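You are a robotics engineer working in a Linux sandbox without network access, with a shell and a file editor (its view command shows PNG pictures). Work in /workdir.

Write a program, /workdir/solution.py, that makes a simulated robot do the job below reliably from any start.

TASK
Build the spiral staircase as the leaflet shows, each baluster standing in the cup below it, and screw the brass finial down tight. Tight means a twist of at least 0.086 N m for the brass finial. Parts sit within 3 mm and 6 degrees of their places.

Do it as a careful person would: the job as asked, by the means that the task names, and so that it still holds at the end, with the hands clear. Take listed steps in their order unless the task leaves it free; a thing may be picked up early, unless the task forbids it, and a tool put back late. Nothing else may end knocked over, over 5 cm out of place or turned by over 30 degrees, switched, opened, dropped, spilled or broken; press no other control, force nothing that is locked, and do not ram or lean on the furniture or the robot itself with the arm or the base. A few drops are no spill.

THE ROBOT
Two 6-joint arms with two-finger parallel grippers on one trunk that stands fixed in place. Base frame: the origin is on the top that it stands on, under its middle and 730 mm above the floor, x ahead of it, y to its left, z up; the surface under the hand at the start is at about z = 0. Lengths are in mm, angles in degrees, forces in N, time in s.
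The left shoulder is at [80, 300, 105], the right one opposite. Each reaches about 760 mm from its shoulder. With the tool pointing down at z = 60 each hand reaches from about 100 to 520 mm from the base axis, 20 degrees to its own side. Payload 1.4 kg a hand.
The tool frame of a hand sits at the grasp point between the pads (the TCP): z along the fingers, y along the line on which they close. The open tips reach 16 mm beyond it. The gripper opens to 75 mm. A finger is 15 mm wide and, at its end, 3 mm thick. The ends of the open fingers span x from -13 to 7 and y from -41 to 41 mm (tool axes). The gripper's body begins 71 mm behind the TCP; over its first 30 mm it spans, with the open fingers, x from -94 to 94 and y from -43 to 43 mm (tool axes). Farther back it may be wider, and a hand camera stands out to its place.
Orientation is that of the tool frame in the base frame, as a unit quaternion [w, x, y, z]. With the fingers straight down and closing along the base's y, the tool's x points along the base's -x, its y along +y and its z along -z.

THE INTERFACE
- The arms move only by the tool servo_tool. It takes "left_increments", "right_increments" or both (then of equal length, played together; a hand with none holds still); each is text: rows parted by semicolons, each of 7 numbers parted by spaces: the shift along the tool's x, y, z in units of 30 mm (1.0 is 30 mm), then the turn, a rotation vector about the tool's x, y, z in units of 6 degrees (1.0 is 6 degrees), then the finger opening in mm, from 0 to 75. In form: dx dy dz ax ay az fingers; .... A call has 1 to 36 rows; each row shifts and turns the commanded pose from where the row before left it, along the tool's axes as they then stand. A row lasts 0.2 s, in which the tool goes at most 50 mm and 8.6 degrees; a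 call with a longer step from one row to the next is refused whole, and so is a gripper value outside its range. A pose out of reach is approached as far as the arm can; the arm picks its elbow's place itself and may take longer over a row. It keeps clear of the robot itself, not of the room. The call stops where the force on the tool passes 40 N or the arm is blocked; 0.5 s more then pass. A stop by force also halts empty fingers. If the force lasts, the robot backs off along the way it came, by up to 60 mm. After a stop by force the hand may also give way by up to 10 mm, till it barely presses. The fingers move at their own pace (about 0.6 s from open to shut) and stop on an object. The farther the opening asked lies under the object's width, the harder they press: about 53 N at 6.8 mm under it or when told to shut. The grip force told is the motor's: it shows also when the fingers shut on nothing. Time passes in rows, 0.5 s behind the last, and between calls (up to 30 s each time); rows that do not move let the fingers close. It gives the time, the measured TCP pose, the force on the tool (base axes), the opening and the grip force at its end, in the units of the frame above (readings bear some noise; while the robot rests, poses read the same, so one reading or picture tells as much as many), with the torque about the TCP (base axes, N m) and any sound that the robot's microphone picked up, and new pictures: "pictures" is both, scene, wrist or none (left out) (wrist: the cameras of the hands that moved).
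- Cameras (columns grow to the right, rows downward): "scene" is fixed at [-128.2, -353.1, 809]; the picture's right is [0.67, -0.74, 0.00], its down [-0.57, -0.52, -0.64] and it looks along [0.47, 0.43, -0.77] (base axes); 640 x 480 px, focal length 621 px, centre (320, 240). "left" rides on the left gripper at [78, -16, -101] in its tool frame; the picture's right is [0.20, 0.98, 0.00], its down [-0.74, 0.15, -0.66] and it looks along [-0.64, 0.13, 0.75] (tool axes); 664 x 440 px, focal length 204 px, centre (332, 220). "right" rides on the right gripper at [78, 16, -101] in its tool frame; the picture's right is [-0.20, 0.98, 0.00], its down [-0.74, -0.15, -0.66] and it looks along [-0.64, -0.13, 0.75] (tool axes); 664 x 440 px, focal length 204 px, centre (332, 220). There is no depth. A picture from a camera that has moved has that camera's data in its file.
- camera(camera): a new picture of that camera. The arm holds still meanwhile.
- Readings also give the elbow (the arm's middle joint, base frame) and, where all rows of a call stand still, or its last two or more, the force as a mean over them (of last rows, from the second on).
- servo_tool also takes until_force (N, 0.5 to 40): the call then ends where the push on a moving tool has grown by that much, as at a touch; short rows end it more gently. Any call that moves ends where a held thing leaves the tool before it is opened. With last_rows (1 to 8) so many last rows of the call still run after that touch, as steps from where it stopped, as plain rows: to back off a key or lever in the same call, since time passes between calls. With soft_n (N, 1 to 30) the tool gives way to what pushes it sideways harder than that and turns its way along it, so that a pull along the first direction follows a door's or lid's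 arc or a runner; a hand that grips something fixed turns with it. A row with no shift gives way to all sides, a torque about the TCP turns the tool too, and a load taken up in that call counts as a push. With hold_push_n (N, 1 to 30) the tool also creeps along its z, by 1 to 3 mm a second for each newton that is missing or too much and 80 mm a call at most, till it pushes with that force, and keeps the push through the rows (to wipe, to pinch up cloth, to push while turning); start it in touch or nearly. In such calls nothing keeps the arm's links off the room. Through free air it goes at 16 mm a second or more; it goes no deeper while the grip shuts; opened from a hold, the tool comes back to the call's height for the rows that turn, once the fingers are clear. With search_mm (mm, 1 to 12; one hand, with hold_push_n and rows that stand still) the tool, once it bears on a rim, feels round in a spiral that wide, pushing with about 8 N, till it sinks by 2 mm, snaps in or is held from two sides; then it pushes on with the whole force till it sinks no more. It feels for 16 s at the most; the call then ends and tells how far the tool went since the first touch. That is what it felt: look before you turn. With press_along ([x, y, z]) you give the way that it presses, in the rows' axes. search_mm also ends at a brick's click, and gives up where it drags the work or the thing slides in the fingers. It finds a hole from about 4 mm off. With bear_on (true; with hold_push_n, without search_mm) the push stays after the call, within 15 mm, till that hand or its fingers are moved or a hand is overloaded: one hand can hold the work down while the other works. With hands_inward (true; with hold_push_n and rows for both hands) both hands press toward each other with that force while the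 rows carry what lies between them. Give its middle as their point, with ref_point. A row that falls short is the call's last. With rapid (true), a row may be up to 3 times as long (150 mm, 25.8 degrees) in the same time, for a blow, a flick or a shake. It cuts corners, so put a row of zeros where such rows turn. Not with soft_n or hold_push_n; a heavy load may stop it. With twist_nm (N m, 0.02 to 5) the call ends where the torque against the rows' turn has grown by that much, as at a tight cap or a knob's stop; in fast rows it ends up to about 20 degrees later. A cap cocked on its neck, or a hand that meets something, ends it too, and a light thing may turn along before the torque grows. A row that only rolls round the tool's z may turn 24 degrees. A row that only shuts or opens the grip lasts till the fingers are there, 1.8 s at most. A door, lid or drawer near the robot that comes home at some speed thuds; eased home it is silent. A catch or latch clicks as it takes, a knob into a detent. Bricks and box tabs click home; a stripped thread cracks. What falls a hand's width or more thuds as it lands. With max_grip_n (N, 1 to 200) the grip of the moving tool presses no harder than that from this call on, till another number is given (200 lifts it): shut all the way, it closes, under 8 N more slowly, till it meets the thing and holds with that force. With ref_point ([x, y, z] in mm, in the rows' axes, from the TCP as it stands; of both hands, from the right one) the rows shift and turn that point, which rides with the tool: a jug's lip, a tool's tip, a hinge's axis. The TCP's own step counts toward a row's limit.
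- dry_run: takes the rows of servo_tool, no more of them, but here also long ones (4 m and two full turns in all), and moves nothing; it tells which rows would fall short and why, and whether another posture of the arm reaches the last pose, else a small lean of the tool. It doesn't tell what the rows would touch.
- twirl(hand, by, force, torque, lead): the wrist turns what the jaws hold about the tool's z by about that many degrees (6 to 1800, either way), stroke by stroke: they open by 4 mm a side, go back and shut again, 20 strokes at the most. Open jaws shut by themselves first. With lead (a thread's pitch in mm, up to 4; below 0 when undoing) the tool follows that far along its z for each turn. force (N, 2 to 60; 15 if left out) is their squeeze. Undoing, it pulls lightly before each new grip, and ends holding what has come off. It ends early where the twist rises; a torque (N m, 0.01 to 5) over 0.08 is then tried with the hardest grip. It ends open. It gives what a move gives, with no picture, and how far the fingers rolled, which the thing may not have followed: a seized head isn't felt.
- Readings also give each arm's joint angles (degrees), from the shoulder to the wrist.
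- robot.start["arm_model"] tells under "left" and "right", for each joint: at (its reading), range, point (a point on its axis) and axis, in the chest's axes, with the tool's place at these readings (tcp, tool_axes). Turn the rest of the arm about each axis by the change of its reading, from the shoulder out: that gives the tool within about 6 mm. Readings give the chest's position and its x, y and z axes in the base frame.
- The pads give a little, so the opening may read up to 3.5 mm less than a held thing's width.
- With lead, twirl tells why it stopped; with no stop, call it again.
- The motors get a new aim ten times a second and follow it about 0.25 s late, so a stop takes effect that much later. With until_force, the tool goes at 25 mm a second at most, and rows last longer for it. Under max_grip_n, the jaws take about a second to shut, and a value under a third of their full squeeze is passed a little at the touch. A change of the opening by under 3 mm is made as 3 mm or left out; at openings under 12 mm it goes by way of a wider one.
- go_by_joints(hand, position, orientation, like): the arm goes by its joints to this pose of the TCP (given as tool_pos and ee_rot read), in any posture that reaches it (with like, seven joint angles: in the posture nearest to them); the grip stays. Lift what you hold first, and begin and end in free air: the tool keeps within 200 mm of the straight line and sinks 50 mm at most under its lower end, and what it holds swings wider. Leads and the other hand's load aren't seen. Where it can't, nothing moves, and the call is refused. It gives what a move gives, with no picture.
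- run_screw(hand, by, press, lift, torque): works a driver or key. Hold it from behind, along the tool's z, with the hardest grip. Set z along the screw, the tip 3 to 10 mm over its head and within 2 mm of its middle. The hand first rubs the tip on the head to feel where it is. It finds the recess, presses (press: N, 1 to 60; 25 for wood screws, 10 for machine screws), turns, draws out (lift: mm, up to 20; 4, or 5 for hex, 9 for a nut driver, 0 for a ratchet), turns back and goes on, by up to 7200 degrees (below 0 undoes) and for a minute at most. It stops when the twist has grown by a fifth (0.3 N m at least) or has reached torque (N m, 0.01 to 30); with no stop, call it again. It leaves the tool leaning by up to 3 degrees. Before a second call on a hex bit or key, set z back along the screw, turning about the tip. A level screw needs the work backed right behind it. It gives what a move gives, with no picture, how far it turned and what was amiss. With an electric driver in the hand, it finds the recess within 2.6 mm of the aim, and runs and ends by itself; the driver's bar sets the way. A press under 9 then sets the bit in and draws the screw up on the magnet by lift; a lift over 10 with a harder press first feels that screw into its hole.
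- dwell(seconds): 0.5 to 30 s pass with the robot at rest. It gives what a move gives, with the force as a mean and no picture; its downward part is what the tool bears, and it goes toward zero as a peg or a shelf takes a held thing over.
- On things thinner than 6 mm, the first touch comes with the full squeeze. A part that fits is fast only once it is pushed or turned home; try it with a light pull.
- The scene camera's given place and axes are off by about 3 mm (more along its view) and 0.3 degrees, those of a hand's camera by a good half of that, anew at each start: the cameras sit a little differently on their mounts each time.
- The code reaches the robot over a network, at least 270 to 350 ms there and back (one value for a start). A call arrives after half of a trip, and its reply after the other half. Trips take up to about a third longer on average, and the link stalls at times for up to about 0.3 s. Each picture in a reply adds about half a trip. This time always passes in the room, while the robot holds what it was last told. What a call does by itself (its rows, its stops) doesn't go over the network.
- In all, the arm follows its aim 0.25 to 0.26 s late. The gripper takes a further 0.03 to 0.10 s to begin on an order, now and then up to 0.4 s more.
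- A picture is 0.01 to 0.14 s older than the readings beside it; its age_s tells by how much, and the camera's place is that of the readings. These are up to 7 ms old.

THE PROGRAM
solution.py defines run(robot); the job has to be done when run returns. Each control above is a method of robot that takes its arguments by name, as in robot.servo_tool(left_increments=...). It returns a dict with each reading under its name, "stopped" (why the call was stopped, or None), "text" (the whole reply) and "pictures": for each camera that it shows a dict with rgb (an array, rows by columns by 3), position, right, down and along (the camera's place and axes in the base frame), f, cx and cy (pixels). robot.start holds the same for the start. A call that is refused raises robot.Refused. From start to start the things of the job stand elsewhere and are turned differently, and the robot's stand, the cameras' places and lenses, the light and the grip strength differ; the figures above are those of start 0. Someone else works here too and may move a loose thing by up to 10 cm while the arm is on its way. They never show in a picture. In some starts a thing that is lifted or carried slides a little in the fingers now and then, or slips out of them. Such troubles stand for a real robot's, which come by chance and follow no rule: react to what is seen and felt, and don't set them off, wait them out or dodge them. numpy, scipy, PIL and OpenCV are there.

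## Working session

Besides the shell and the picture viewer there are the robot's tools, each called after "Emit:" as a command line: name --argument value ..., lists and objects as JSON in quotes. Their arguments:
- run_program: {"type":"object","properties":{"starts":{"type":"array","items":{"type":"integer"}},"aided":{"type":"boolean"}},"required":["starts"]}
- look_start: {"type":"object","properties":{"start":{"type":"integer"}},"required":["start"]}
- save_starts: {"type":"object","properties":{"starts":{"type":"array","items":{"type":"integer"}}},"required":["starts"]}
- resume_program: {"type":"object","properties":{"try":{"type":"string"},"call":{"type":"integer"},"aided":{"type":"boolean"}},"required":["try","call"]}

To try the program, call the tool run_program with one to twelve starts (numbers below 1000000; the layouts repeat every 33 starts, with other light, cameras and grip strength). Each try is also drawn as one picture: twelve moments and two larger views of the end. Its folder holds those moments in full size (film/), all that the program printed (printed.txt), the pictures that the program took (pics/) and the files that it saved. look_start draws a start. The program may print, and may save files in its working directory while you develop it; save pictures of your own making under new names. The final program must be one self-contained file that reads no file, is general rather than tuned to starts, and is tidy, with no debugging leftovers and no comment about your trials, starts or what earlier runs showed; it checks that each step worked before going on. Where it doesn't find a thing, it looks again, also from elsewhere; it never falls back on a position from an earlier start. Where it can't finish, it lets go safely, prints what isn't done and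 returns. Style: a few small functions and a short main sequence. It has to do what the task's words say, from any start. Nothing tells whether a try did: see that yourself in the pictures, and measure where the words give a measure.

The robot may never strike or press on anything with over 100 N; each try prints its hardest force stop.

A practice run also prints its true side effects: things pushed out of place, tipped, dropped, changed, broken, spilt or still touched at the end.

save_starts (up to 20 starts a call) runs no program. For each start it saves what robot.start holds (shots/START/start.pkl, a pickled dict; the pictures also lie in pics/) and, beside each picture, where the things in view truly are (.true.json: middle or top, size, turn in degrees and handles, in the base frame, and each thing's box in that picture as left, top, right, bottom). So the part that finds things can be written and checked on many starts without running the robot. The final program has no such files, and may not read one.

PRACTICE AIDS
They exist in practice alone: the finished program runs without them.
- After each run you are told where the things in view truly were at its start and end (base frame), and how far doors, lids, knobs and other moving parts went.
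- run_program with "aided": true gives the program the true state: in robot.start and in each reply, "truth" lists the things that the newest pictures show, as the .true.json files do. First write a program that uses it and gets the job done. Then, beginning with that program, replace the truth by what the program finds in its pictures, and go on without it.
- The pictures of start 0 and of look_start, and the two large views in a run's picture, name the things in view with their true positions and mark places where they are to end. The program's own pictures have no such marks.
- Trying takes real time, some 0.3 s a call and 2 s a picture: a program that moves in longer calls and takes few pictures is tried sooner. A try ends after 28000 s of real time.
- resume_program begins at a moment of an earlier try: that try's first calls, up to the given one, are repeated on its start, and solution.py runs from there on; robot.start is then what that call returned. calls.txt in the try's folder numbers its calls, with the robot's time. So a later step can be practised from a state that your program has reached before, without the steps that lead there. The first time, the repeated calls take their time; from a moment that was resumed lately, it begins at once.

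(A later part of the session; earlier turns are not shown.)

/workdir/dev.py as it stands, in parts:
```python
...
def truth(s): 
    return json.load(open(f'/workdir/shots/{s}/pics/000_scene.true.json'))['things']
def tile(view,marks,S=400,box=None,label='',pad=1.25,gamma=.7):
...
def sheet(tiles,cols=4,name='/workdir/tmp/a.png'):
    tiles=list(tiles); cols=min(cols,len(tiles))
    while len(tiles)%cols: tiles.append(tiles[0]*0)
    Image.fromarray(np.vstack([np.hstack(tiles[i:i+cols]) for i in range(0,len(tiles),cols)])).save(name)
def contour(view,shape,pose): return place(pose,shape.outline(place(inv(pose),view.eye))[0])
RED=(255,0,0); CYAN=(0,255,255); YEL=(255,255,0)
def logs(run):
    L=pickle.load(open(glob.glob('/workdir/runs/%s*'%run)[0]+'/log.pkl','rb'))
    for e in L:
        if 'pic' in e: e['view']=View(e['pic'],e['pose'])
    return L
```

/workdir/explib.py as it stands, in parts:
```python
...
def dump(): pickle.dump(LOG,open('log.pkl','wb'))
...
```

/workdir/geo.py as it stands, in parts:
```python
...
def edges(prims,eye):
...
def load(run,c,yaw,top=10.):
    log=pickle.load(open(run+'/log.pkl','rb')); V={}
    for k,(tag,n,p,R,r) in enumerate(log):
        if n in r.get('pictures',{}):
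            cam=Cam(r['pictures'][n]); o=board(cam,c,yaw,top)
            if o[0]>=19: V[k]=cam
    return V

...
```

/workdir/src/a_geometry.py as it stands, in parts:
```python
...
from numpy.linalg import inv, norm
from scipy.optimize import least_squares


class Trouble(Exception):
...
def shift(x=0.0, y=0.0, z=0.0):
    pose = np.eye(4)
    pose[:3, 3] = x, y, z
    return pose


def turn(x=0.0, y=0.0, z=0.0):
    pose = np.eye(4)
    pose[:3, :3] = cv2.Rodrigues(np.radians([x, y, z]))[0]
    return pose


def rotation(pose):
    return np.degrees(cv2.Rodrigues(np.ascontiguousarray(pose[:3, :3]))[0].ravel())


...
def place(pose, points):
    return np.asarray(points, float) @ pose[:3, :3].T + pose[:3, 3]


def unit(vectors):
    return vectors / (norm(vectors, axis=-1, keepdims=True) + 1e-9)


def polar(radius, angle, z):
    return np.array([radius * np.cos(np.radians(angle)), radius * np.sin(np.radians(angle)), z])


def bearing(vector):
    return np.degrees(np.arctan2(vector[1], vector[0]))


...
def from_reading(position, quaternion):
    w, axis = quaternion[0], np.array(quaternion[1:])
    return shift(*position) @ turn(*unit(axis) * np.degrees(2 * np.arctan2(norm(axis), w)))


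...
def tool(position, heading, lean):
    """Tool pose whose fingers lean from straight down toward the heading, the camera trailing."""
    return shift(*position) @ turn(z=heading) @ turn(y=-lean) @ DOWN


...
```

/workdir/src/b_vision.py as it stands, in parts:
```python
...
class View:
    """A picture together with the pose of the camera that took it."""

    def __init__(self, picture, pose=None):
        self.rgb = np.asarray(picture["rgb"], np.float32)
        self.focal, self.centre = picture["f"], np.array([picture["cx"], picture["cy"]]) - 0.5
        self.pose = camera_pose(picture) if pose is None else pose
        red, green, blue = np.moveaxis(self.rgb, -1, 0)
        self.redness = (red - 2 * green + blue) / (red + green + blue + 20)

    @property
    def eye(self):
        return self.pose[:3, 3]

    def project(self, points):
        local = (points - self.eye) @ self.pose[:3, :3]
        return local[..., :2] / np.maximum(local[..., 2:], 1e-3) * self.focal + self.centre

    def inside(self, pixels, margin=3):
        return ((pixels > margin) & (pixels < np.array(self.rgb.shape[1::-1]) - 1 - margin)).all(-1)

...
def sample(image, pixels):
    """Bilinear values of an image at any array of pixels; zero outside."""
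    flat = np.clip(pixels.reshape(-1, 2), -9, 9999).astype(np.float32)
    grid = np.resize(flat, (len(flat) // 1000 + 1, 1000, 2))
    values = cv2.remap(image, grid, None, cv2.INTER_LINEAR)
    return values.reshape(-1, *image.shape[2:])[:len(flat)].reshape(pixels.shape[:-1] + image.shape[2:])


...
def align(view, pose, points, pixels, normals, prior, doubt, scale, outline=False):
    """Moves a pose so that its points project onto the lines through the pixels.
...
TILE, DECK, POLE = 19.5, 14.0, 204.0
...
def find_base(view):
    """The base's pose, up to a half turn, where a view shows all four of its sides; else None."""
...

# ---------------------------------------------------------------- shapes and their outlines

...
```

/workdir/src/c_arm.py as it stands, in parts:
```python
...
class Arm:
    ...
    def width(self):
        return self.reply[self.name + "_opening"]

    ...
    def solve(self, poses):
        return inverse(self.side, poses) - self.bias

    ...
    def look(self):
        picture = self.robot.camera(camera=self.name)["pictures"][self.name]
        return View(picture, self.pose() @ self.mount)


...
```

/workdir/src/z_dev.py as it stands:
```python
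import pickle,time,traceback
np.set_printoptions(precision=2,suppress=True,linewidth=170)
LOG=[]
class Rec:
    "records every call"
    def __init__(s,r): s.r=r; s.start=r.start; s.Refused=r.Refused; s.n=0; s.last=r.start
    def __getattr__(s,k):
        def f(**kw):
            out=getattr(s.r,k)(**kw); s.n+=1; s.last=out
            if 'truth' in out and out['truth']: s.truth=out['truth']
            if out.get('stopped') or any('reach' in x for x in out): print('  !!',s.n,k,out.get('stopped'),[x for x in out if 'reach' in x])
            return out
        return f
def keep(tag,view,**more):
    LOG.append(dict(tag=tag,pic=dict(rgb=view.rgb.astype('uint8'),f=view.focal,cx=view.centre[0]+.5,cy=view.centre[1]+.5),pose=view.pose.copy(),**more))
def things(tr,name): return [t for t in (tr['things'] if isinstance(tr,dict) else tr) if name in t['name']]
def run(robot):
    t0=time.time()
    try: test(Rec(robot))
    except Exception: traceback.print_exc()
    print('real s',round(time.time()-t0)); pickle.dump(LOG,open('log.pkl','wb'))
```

View /workdir/tmp/a.png

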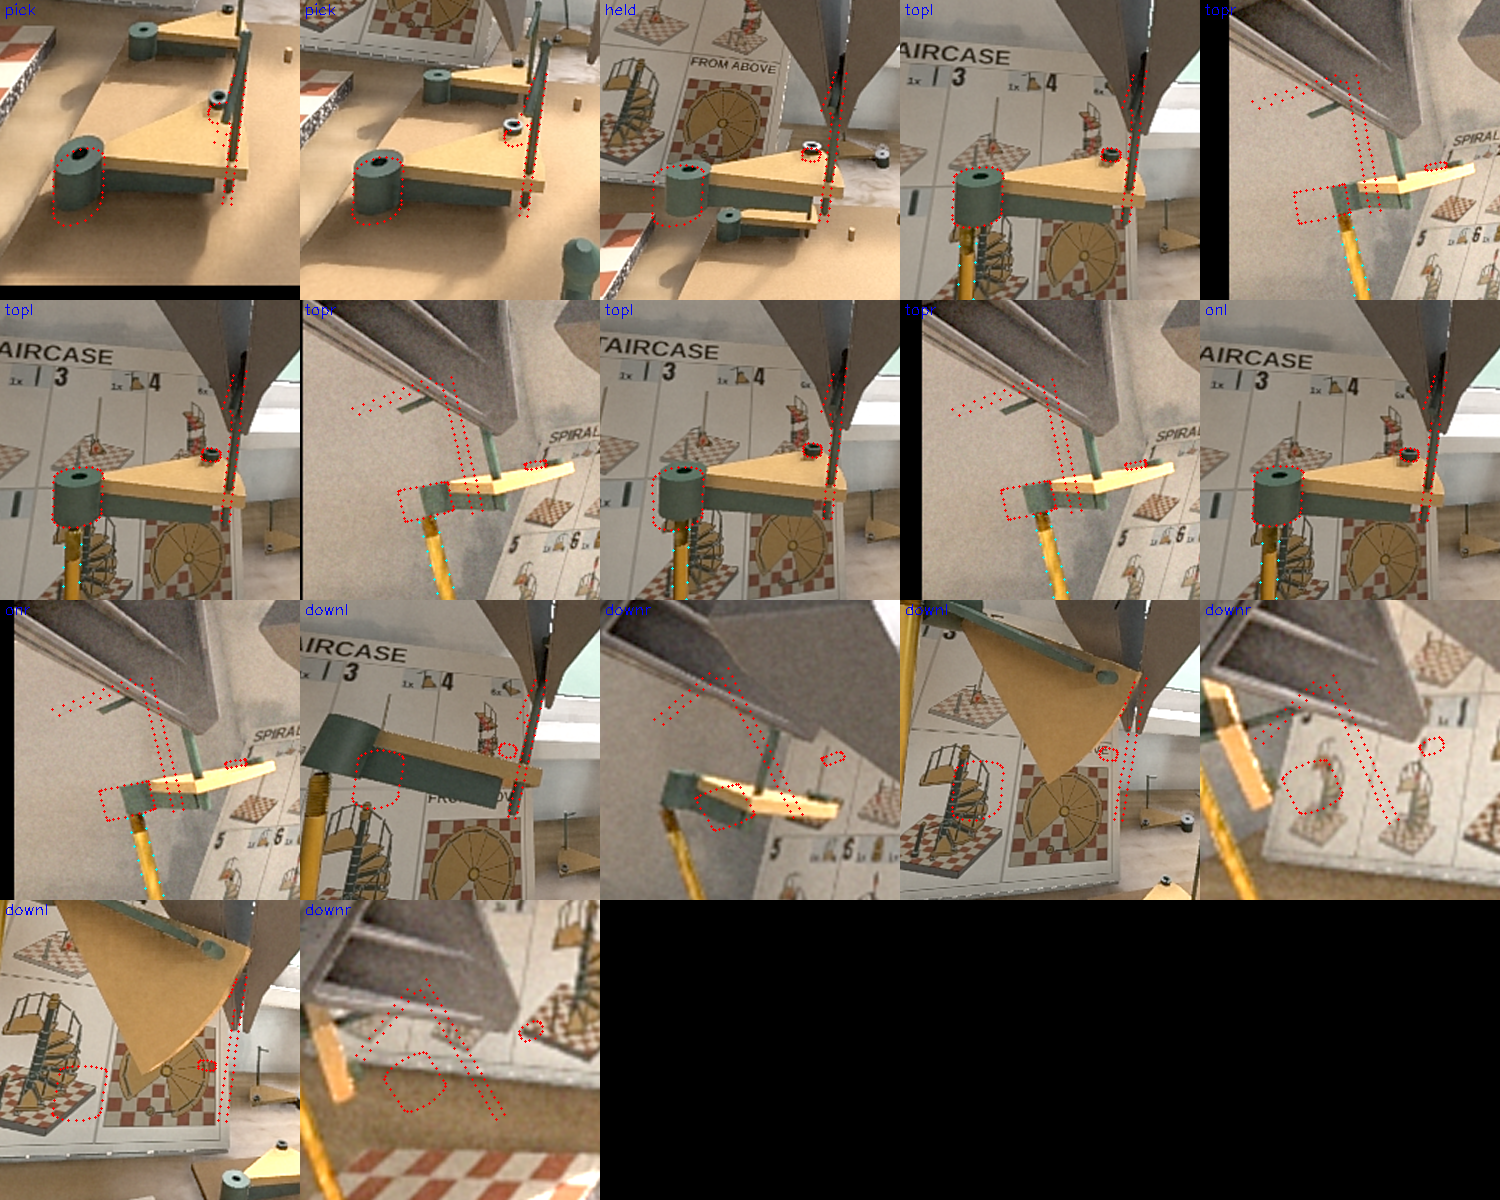

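```bash
cd /workdir
python3 - <<'E'
s=open('src/b_vision.py').read()
a=s.index('# ---------------------------------------------------------------- shapes')
s=s[:a]+'''# ---------------------------------------------------------------- solids and their outlines

GREEN, BRASS = 0, 2  # the colour channel in which each is darker than its surroundings


class Solid:
    """The convex hull of some points. Without a colour it only hides what lies behind it."""

    def __init__(self, points, colour=None):
        hull = ConvexHull(np.reshape(points, (-1, 3)))
        self.colour, self.facets, self.corners = colour, hull.equations, hull.points[hull.vertices]
        self.planes = np.unique(hull.equations.round(5), axis=0)
        self.pairs = np.c_[np.arange(len(hull.simplices)).repeat(3), hull.neighbors.ravel()]
        self.edges = hull.points[hull.simplices[:, [[1, 2], [0, 2], [0, 1]]].reshape(-1, 2)]

    def outline(self, eye):
        """Points along the silhouette seen from eye, and their outward normals."""
        facing = self.facets @ np.append(eye, 1) > 0
        starts, ends = np.moveaxis(self.edges[facing[self.pairs[:, 0]] & ~facing[self.pairs[:, 1]]], 1, 0)
        normals = unit(np.cross(ends - starts, starts - eye))
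        normals *= np.sign(((starts - self.corners.mean(0)) * normals).sum(1))[:, None]
        lengths = norm(np.cross(ends - starts, unit(starts - eye)), axis=1)
        total = np.cumsum(lengths)
        marks = np.arange(1.0, total[-1], 2.5) if len(total) else total
        edge = np.searchsorted(total, marks)
        return ends[edge] + (starts - ends)[edge] * ((total[edge] - marks) / lengths[edge])[:, None], normals[edge]

    def hides(self, eye, points, margin=0.7):
        """Which points lie behind the solid or, if it is dark green, in front of it too."""
        rate = (points - eye) @ self.planes[:, :3].T
        time = (margin - self.planes @ np.append(eye, 1)) / np.where(abs(rate) < 1e-9, 1e-9, rate)
        enter, leave = np.where(rate < 0, time, 0).max(1), np.where(rate >= 0, time, 9).min(1)
        return (enter < leave) & ((enter < 1) | (self.colour == GREEN))


def ring(radius, z, centre=(0, 0, 0)):
    count = 24 if radius > 4 else 12
    return np.array([polar(radius * (1 + 3.3 / count ** 2), 360 * i / count, z) for i in range(count)]) + centre


def post(centre, radius, bottom, top, colour=GREEN):
    return Solid([ring(radius, bottom, centre), ring(radius, top, centre)], colour)


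def bar(start, end, radius):
    way = np.subtract(end, start)
    frame = shift(*start) @ turn(z=bearing(way)) @ turn(y=np.degrees(np.arccos(unit(way)[2])))
    return Solid(place(frame, [ring(radius, 0), ring(radius, norm(way))]), GREEN)


def ball(centre, radius, colour):
    heights = np.sin(np.radians(np.arange(-80, 81, 20)))
    return Solid([ring(radius * np.sqrt(1 - h * h), radius * h, centre) for h in heights], colour)


def box(xs, ys, zs, colour=None, pose=np.eye(4)):
    return Solid(place(pose, [(x, y, z) for x in xs for y in ys for z in zs]), colour)


def outline(eye, solids, pose, others=()):
    """The visible silhouette of a part in its own frame: points, normals and colours."""
    local, rows = place(inv(pose), eye), []
    for index, solid in enumerate(solids):
        if solid.colour is not None:
            points, normals = solid.outline(local)
            rows.append(np.c_[points, normals, np.full((len(points), 2), (solid.colour, index))])
    rows = np.vstack(rows)
    for index, solid in enumerate(solids):
        rows = rows[~solid.hides(local, rows[:, :3]) | (rows[:, 7] == index)]
    for other_solids, other_pose in others:
        for solid in other_solids:
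            rows = rows[~solid.hides(place(inv(other_pose), eye), place(inv(other_pose) @ pose, rows[:, :3]), 1.5)]
    return rows[:, :3], rows[:, 3:6], rows[:, 6].astype(int)


def image_normals(view, pose, points, normals):
    """Where outline points show in the picture, and the outward direction there."""
    world, normals = place(pose, points), normals @ pose[:3, :3].T
    return view.project(world), unit(normals @ view.pose[:3, :2])


def edge_support(view, pixels, outward, colours):
    """How well the picture turns from the part's colour to another across each outline point."""
    inner, outer = (sample(view.tints, pixels + side * outward) for side in (-1.1, 1.1))
    rise = np.where(colours == GREEN, outer[..., 0] - inner[..., 0], outer[..., 1] - inner[..., 1])
    return np.clip(rise / 0.4, -0.5, 1) * view.inside(pixels)


def slide(view, pose, points, normals, colours, reach):
    """Shifts a pose across the line of sight, by up to reach mm, to where its outline fits best."""
    middle = place(pose, points.mean(0))
    sight = middle - view.eye
    across = unit(np.cross(sight, view.pose[:3, 1]))
    steps = np.arange(-1, 1.001, 1 / np.ceil(reach * view.focal / (sight @ view.pose[:3, 2]) / 1.2)) * reach
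    moves = np.stack(np.meshgrid(steps, steps), -1).reshape(-1, 2) @ [across, unit(np.cross(sight, across))]
    outward = image_normals(view, pose, points, normals)[1]
    support = edge_support(view, view.project(place(pose, points) + moves[:, None]), outward, colours).mean(1)
    return shift(*moves[np.argmax(support - 0.04 * (norm(moves, axis=1) / reach) ** 2)]) @ pose


def find_edges(view, pixels, outward, colours, reach):
    """For each outline point, the nearest step from dark to bright along its normal."""
    steps = np.arange(-reach - 0.75, reach + 0.76, 0.25)
    line = pixels[:, None] + outward[:, None] * steps[:, None]
    tangent = outward[:, None, ::-1] * [1, -1]
    profile = sum(sample(view.rgb, line + tangent * aside) for aside in (-0.7, 0, 0.7)) / 3
    profile = profile[np.arange(len(pixels)), :, colours]
    rise = profile[:, 6:] - profile[:, :-6]
    contrast, steps = rise / (profile[:, 6:] + profile[:, :-6] + 12), steps[3:-3]
    peak = np.argmax(np.minimum(contrast, 0.15 + 0.4 * contrast) * np.exp(-0.5 * (steps / reach) ** 2), 1)
    weight = np.where(abs(steps - steps[peak][:, None]) < 1.1, np.maximum(rise, 0) ** 3, 0)
    found = pixels + outward * (weight @ steps / (weight.sum(1) + 1e-6))[:, None]
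    return found, (contrast[np.arange(len(pixels)), peak] > 0.08) & view.inside(pixels, reach + 1)


def fit_part(view, solids, pose, doubt, reach=0, others=()):
    """A part's pose as this view shows it, and the share of its outline that is found there."""
    prior, share, others = pose, 0.0, [*others, *view.hand]
    for stage, search in enumerate((3, 2.5, 2, 1.5, 1.5, 1.2)):
        if stage % 2 == 0:
            points, normals, colours = outline(view.eye, solids, pose, others)
            if view.inside(view.project(place(pose, points))).sum() < 8:
                return prior, 0.0
        if stage == 0 and reach:
            pose = slide(view, pose, points, normals, colours, reach)
        pixels, outward = image_normals(view, pose, points, normals)
        found, used = find_edges(view, pixels, outward, colours, search)
        pose, miss = align(view, pose, points[used], found[used], outward[used], prior, doubt, 0.6 * search, True)
        share = (abs(miss) < 0.5).sum() / max(view.inside(pixels).sum(), 0.6 * len(points))
    return pose, share


'''
s=s.replace('''    def __init__(self, picture, pose=None):
        self.rgb = np.asarray(picture["rgb"], np.float32)
''','''    def __init__(self, picture, pose=None, hand=()):
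        self.rgb, self.hand = np.asarray(picture["rgb"], np.float32), hand
''').replace('''(red + green + blue + 20)
''','''(red + green + blue + 20)
        red, green, blue = np.log(red + 8), np.log(green + 8), np.log(blue + 8)
        self.tints = np.dstack([0.7 * red + 1.5 * (red - green), 0.5 * blue + (blue - red)])
''')
open('src/b_vision.py','w').write(s)
open('src/b_zparts.py','w').write('''# ---------------------------------------------------------------- the parts (origin: bottom of the bore) and the hand

REACH, RISE = 61.0, 17.0  # from the pole to a baluster; from one tread to the next


def plate(last):
    angles = np.linspace(-4, last, 6)
    return Solid([(polar(68, a, z), polar(2, a, z)) for a in angles for z in (13, RISE)])


def baluster(angle, bottom):
    foot = polar(REACH, angle, 0)
    return [post(foot, 1.75, bottom, 72), ball(foot + [0, 0, 73], 2.6, GREEN)]


STEP = [post((0, 0, 0), 9, 0, RISE), box((8, 56), (-2, 2), (4, 13), GREEN),
        bar((REACH, 0, 70.3), polar(61.5, -27, 55.3), 1.5), *baluster(0, 0)]
TREAD = [*STEP, plate(34), post(polar(REACH, 30, 0), 4.6, RISE, 20.4)]
SPINDLE = [post((0, 0, 0), 2.9, 0, POLE - 1, BRASS)]


def hand_solids(opening):
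    """The fingers and the gripper's body, in the tool's frame."""
    sections = [(16, -6, 0, 3), (-12, -24, 0, 8), (-45, -50, 3, 22), (-71, -72, 3, 25)]
    fingers = [Solid([(x, side * (opening / 2 + y), z) for z, back, inner, outer in sections
                      for x in (back, 7) for y in (inner, outer)]) for side in (1, -1)]
    return [*fingers, box((-98, 9), (-45, 45), (-102, -68))]


''')
s=open('src/a_geometry.py').read().replace("from scipy.optimize import least_squares\n","from scipy.optimize import least_squares\nfrom scipy.spatial import ConvexHull\n"); open('src/a_geometry.py','w').write(s)
s=open('src/c_arm.py').read().replace("View(picture, self.pose() @ self.mount)","View(picture, self.pose() @ self.mount, [(hand_solids(self.width()), self.pose())])"); open('src/c_arm.py','w').write(s)
s=open('dev.py').read().replace("def contour(view,shape,pose): return place(pose,shape.outline(place(inv(pose),view.eye))[0])","def contour(view,shape,pose,others=()): return place(pose,outline(view.eye,shape,pose,[*others,*view.hand])[0])").replace("e['view']=View(e['pic'],e['pose'])","e['view']=View(e['pic'],e['pose'],[(hand_solids(e['op']),e['hand'])] if 'hand' in e else ())"); open('dev.py','w').write(s)
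s=open('src/z_dev.py').read().replace("pose=view.pose.copy(),**more))","pose=view.pose.copy(),**more))\n    if view.hand: LOG[-1].update(hand=view.hand[0][1],op=2*abs(view.hand[0][0][0].corners[:,1]).min())"); open('src/z_dev.py','w').write(s)
E
cat > tmp/t.py <<'E'
exec(open('dev.py').read())
L=logs('012'); T=[]; M=shift(78.3,-16.5,-101)@turn(-34.4,-28,74.7); G=tool(polar(REACH,-3.5,62),77.5,40)
for e in L[8:19]:
    v=e['view']; T0=e.get('T0',e['T']); oth=[]
    if e['tag'][-1]!='r':
        H=v.pose@inv(M); v.hand=[(hand_solids(30 if e['tag']=='pick' else 3),H)]
        if e['tag']!='pick': T0=H@inv(G)
    else: T0=last; oth=[(hand_solids(3),H)]
    t0=time.time(); P,sh=fit_part(v,TREAD,T0,[4,4,4,2,2,2],18,oth); last=P
    print(e['tag'],round(sh,2),P[:3,3],rotation(P),(inv(P)@H@inv(G))[:3,3],rotation(inv(P)@H@inv(G)),round(time.time()-t0,3))
    T.append(tile(v,[(contour(v,TREAD,P,oth),RED)],S=380,label=e['tag'],pad=1.2))
sheet(T[:8],4)
E
python3 tmp/t.py
```

```text
pick 0.63 [355.53   1.43  11.37] [ -0.15  -0.25 -89.97] [ 4.66 -0.48 63.46] [-0.19  0.21  0.03] 0.06
pick 0.6 [355.99   2.34  11.21] [  2.42  -2.73 -95.66] [ 1.63  0.18 21.71] [-4.01 -0.35  6.29] 0.049
held 0.48 [358.83  -0.55  95.75] [  0.44   1.69 -92.05] [ 0.09 -2.25 -4.11] [ 0.33 -1.31  1.63] 0.042
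topl 0.69 [374.88 129.65 219.17] [   0.18    0.87 -104.21] [-0.96 -0.36 -2.73] [ 1.09  0.07 -1.27] 0.059
topr 0.72 [378.18 129.22 215.64] [   0.7    -0.73 -105.08] [-0.53 -3.68  0.86] [-0.29  0.55 -0.41] 0.032
topl 0.67 [378.24 132.22 219.41] [  -0.12    1.24 -104.1 ] [-1.04 -0.16 -2.78] [ 1.4   0.24 -1.11] 0.038
topr 0.72 [381.75 132.08 215.62] [   0.83   -0.4  -104.86] [-0.3  -3.64  1.07] [-0.24  0.45 -0.37] 0.024
topl 0.69 [373.94 132.23 218.78] [   0.01    1.5  -104.  ] [-1.04 -0.25 -2.61] [ 1.06  0.3  -1.11] 0.04
topr 0.7 [377.59 132.65 215.55] [   1.03    0.08 -104.62] [ 0.25 -3.73  0.68] [-0.46  0.35 -0.51] 0.022
onl 0.7 [374.86 130.81 218.08] [   1.13    0.03 -103.17] [-0.58  0.89 -3.12] [ 1.08 -0.25 -2.08] 0.038
onr 0.67 [377.74 130.21 215.79] [   2.1    -1.15 -103.99] [-0.5  -2.05 -0.75] [-0.25 -0.27 -1.25] 0.024
```

View /workdir/tmp/a.png

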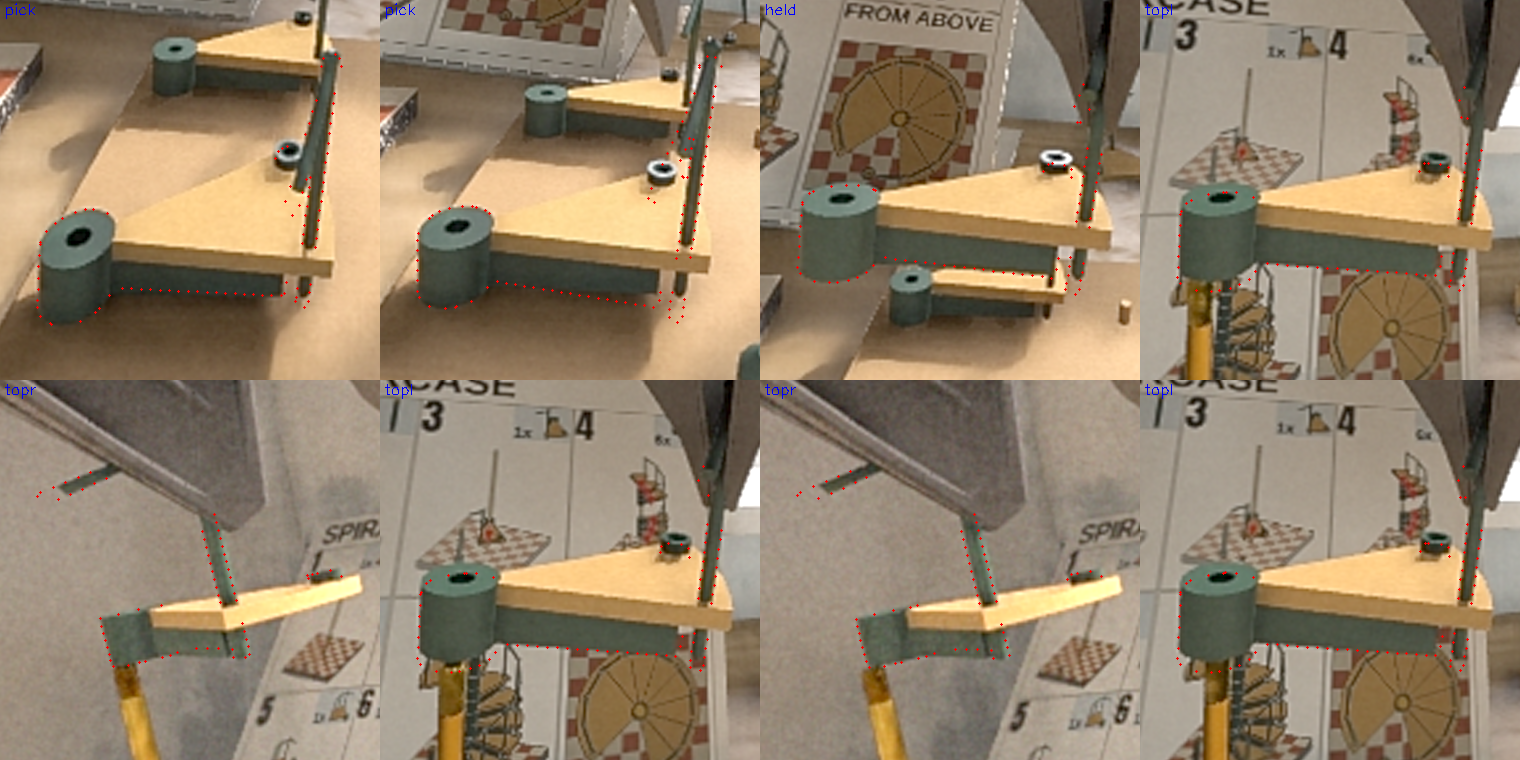

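```bash
cd /workdir; cat > tmp/bundle.py <<'E'
def sdist(view,pts,pix):
    u=view.project(pts); h=u[cv2.convexHull(u.astype('float32'),returnPoints=False).ravel()]
    t=unit(np.roll(h,-1,0)-h); n=np.c_[t[:,1],-t[:,0]]; n*=np.sign(((h-h.mean(0))*n).sum(1))[:,None]
    return (pix@n.T-(h*n).sum(1)).max(1)
def bundle(model,P,free,views,rounds=((3,.8),(2,.5),(1.5,.3),(1.5,.3)),pd=(3,3,3,1.5,1.5,1.5)):
    "views: list of [view,pose,others]"
    for reach,sc in rounds:
        S=model(P); obs=[]
        for v,T,oth in views:
            o=[]
            for i,s in enumerate(S):
                if s.colour is None: continue
                pts,nr,col=outline(v.eye,[s],T,[*oth,*v.hand,(S[:i]+S[i+1:],T)])
                if len(pts)==0: continue
                px,ow=image_normals(v,T,pts,nr); f,u=find_edges(v,px,ow,col,reach)
                if u.any(): o.append((i,f[u]))
            obs.append(o)
        def rv_(k,S,x):
            v,T,_=views[k]; T=shift(*x[:3])@T@turn(*x[3:6])
            return np.r_[np.concatenate([sdist(v,place(T,S[i].corners),f)-x[6] for i,f in obs[k]]),x[:6]/pd*.3,x[6]*2]
        n=len(free); X=np.zeros((len(views),7)); p0=np.array([P[k] for k in free],float); p=p0.copy()
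        for it in range(6):
            mk=lambda p:model(dict(P,**dict(zip(free,p)))); S0=mk(p); Sd=[mk(p+.02*np.eye(n)[j]) for j in range(n)]
            N=n+7*len(views); A=np.eye(N)*1e-3; b=np.zeros(N); A[:n,:n]+=np.eye(n)*.05; allr=[]
            for k in range(len(views)):
                r=rv_(k,S0,X[k]); J=np.array([(rv_(k,s,X[k])-r)/.02 for s in Sd]+[(rv_(k,S0,X[k]+.02*np.eye(7)[j])-r)/.02 for j in range(7)]).T
                w=1/(1+(r/sc)**2); ix=np.r_[:n,n+7*k:n+7*k+7]; A[np.ix_(ix,ix)]+=J.T*w@J; b[ix]+=J.T*w@r; allr.append(r)
            d=-np.linalg.solve(A,b); p+=d[:n]; X+=d[n:].reshape(-1,7)
        P=dict(P,**dict(zip(free,p)))
        for k,x in enumerate(X): views[k][1]=shift(*x[:3])@views[k][1]@turn(*x[3:6])
    sd=np.sqrt(np.diag(inv(A)))[:n]*.25
    print('med',np.median(abs(np.concatenate(allr))).round(3),'halo',X[:,6].round(2)); print(' '.join('%s=%.2f(%.2f)'%(k,P[k],s) for k,s in zip(free,sd)))
    return P
def oldviews(run,s):
    t=[t for t in truth(s) if 'base' in t['name']][0]; B0=shift(*t['centre'][:2],14)@turn(z=t['yaw']); V={}; corr=np.eye(4)
    for k,(tag,n,p,R,r) in enumerate(pickle.load(open(glob.glob('runs/%s*'%run)[0]+'/log.pkl','rb'))):
        if n in r.get('pictures',{}):
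            v=View(r['pictures'][n]); H=from_reading(r[n+'_tool_pos'],r[n+'_ee_rot']); B=find_base(v); good=B is not None
            if good:
                if B[:3,0]@B0[:3,0]<0: B=B@turn(z=180)
                corr=inv(v.pose)@B0@inv(B)@v.pose
            M=inv(H)@v.pose; v.pose=v.pose@corr; v.hand=[(hand_solids(r[n+'_opening']),v.pose@inv(M))]; v.good=good; V[k]=v
    return V,B0
E
cat > tmp/t.py <<'E'
exec(open('dev.py').read()); exec(open('tmp/bundle.py').read())
P=dict(hr=9,hh=17,rb=1.75,fr=1.75,fz=1,kz=73,kr=2.6,z0=70.3,ex=56.3,ey=-23,ez=58,rr=1.5,ca=30,cR=61,cr=4.6,cz=20.4,x1=54,y0=-2,y1=2,bz=4,Rb=61)
def model(P):
    g=P.get; f=(g('Rb'),0,0)
    return [post((0,0,0),g('hr'),0,g('hh')),box((8,g('x1')),(g('y0'),g('y1')),(g('bz'),13),GREEN),bar((g('Rb'),0,g('z0')),(g('ex'),g('ey'),g('ez')),g('rr')),
      post(f,g('rb'),13,72),post(f,g('fr'),g('fz'),14),ball((g('Rb'),0,g('kz')),g('kr'),GREEN),plate(34),post(polar(g('cR'),g('ca'),0),g('cr'),17,g('cz'))]
S=model(P); views=[]
V,B0=oldviews('005',11)
for k,v in V.items():
    T,sh=fit_part(v,S,shift(361,-2,5)@turn(z=-90),[4,4,4,1,1,2],12)
    if sh>.5: views.append([v,T,[]]); print(k,v.good,round(sh,2),T[:3,3],rotation(T))
L=logs('012'); M=shift(78.3,-16.5,-101)@turn(-34.4,-28,74.7); G=tool(polar(REACH,-3.5,62),77.5,40)
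for e in logs('011')[8:9]+L[8:13]:
    v=e['view']; T0=e['T']; oth=[]
    if e['tag'][-1]!='r':
        H=v.pose@inv(M); v.hand=[(hand_solids(30 if e['tag']=='pick' else 3),H)]
        if e['tag']!='pick': T0=H@inv(G)
    else: T0=T; oth=[(hand_solids(3),H)]
    T,sh=fit_part(v,S,T0,[4,4,4,1,1,1],18,oth); views.append([v,T,oth]); print(e['tag'],sh)
P=bundle(model,P,[k for k in P if k!='Rb'],views); S=model(P)
pickle.dump(P,open('tmp/treadP.pkl','wb'))
for v,T,o in views: print(T[:3,3],rotation(T),end=';')
sheet([tile(v,[(contour(v,S,T,o),RED)],S=380,pad=1.15) for v,T,o in views[::2]][:8],4)
E
python3 tmp/t.py
```

```text
2 True 0.52 [355.76  -3.33   4.94] [  0.65  -0.52 -90.27]
64 True 0.83 [356.48  -3.68   3.02] [ -0.01   1.55 -90.46]
65 True 0.91 [356.04  -3.07   3.35] [  0.06   0.82 -90.6 ]
66 False 0.88 [357.94  -4.99   4.07] [ -0.34   0.51 -91.07]
67 True 0.92 [355.29  -2.73   4.86] [ -0.95   1.77 -90.97]
68 True 0.73 [355.54  -2.36   4.7 ] [ -1.49   2.05 -92.27]
69 True 0.79 [355.99  -2.18   4.44] [ -1.09   1.96 -93.3 ]
70 True 0.83 [356.87  -3.48   2.85] [ -0.1    3.59 -90.18]
72 True 0.8 [355.64  -2.45   4.69] [ -0.14   0.17 -90.41]
73 False 0.75 [354.48  -3.05   4.52] [  0.4    1.03 -89.77]
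74 True 0.9 [355.75  -1.58   3.19] [  0.18   0.12 -90.18]
75 True 0.81 [355.84  -1.7    4.28] [  0.34   0.02 -89.98]
76 True 0.98 [354.97  -1.91   3.16] [  0.33  -0.16 -90.25]
77 True 0.88 [354.56  -3.87   6.28] [  0.04  -0.04 -91.26]
pick 0.8598130841121495
pick 0.6666666666666666
pick 0.6702127659574468
held 0.6052631578947368
topl 0.7368421052631579
topr 0.7419354838709677
med 0.075 halo [-0.01 -0.02 -0.14 -0.11 -0.07  0.03 -0.06 -0.03 -0.12 -0.06 -0.01  0.09  0.04 -0.11 -0.07  0.09  0.08  0.06  0.18 -0.14]
hr=8.73(0.04) hh=17.27(0.08) rb=1.71(0.02) fr=1.69(0.05) fz=1.56(0.14) kz=74.52(0.27) kr=1.36(0.15) z0=70.45(0.21) ex=55.71(0.08) ey=-24.87(0.10) ez=56.75(0.19) rr=1.45(0.02) ca=29.87(0.09) cR=60.70(0.08) cr=4.59(0.06) cz=20.40(0.14) x1=54.81(0.06) y0=-1.41(0.08) y1=-0.20(1.10) bz=1.15(0.10)
[355.15  -2.19   5.81] [  0.24  -0.17 -90.27];[356.64  -3.63   4.21] [ -0.2    0.27 -90.66];[355.65  -2.75   4.48] [  0.12  -0.06 -90.27];[357.94  -4.75   4.45] [ -0.08  -0.06 -90.89];[355.23  -2.88   5.57] [ -0.27   0.21 -90.44];[355.68  -2.56   4.83] [ -0.02   0.17 -90.34];[355.68  -2.38   4.93] [ -0.26   0.4  -90.41];[356.56  -3.09   4.18] [ -0.26   0.52 -90.6 ];[354.99  -3.89   6.62] [  0.29   0.05 -90.46];[353.92  -4.37   6.16] [  0.47   0.87 -89.93];[355.74  -2.12   3.94] [  0.18  -0.06 -90.13];[355.79  -1.98   4.89] [  0.31   0.31 -90.01];[355.26  -2.12   3.52] [  0.19   0.1  -90.36];[355.76  -2.51   4.69] [  0.32  -0.15 -90.18];[356.74  -0.53   8.47] [ -0.54  -0.65 -89.1 ];[354.91   1.16  11.82] [ -0.4   -0.64 -88.54];[354.67   1.98  11.66] [ -0.51  -0.43 -88.87];[357.3   -1.53  96.49] [ -3.17   3.41 -88.39];[374.23 129.84 222.08] [  -1.19    3.64 -103.42];[376.96 127.47 215.24] [   0.43   -0.87 -105.06];
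```

View /workdir/tmp/a.png

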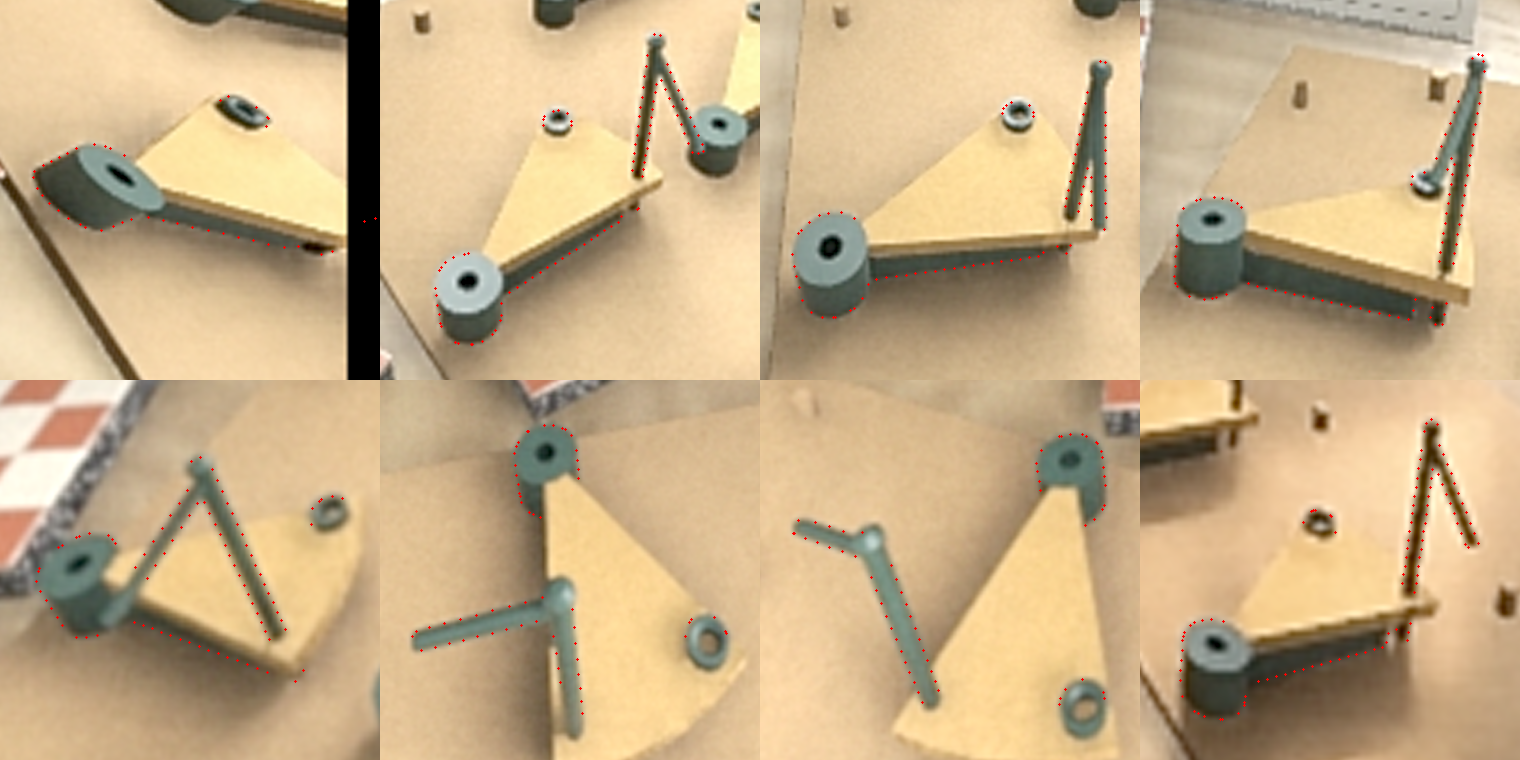

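```bash
cd /workdir; python3 - <<'E'
s=open('tmp/t.py').read()
s=s.replace("P=dict(hr=9","P=dict(bz1=4,y2=-2,hr=8.8").replace("kz=73,kr=2.6","kz=73.4,kr=2.4").replace("ex=56.3,ey=-23,ez=58","ex=55.7,ey=-24.9,ez=56.7").replace("fz=1,","fz=1.5,")
s=s.replace("box((8,g('x1')),(g('y0'),g('y1')),(g('bz'),13),GREEN)","Solid([(x,y+d,z) for x,y,b in ((8,g('y0'),g('bz')),(g('x1'),g('y2'),g('bz1'))) for d in (0,2.5) for z in (b,13)],GREEN)")
s=s.replace("if k!='Rb'","if k not in('Rb','kr','kz','y1','hh')").replace("views[::2]][:8]","views[-6:]+views[4:6]]")
s=s.replace("if sh>.5: views.append([v,T,[]]); print(k,v.good,round(sh,2),T[:3,3],rotation(T))","if sh>.6: views.append([v,T,[([box((9,58),(-6,4),(0,10))],T)] if k not in (67,68) else []])").replace("; print(e['tag'],sh)","")
open('tmp/t.py','w').write(s)
E
python3 tmp/t.py
```

```text
med 0.069 halo [ 0.   -0.14 -0.13 -0.16  0.04 -0.1  -0.02 -0.14 -0.12 -0.03  0.04  0.02 -0.14 -0.05  0.09  0.04  0.01  0.16 -0.1 ]
bz1=1.26(0.20) y2=-1.27(0.19) hr=8.84(0.04) rb=1.73(0.02) fr=1.69(0.05) fz=1.75(0.18) z0=70.66(0.15) ex=55.91(0.08) ey=-24.63(0.10) ez=57.33(0.12) rr=1.46(0.02) ca=29.80(0.11) cR=60.85(0.09) cr=4.54(0.06) cz=20.26(0.16) x1=54.88(0.07) y0=-1.75(0.16) bz=1.31(0.16)
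[357.62  -4.36   3.13] [ -0.25   0.04 -91.02];[356.06  -3.1    3.7 ] [  0.02  -0.48 -90.51];[358.14  -4.9    4.11] [ -0.26  -0.6  -91.01];[355.25  -2.81   5.68] [ -0.57   0.62 -90.72];[355.89  -2.53   4.79] [  0.37  -0.31 -90.65];[355.75  -2.49   5.25] [  0.87  -0.95 -91.48];[357.3   -3.59   2.75] [ -0.59   5.74 -90.73];[355.71  -2.46   5.39] [  0.63  -0.   -90.17];[354.04  -4.09   6.23] [  0.86   0.84 -89.8 ];[355.88  -1.82   3.74] [  0.65  -0.3  -90.02];[355.81  -1.8    5.41] [  0.75   0.49 -89.88];[355.15  -2.     3.53] [  0.42  -0.03 -90.13];[355.94  -2.31   4.58] [  0.5   -0.14 -90.13];[358.06  -1.37   7.07] [ -0.31  -0.95 -89.33];[355.19   1.19  11.77] [ -0.    -1.07 -88.89];[355.08   2.08  11.53] [  0.26  -1.07 -89.22];[357.86  -1.48  96.2 ] [ -2.89   3.15 -88.94];[374.5  129.86 222.07] [  -0.76    3.15 -103.97];[377.47 128.16 215.55] [   1.01   -0.48 -105.1 ];
```

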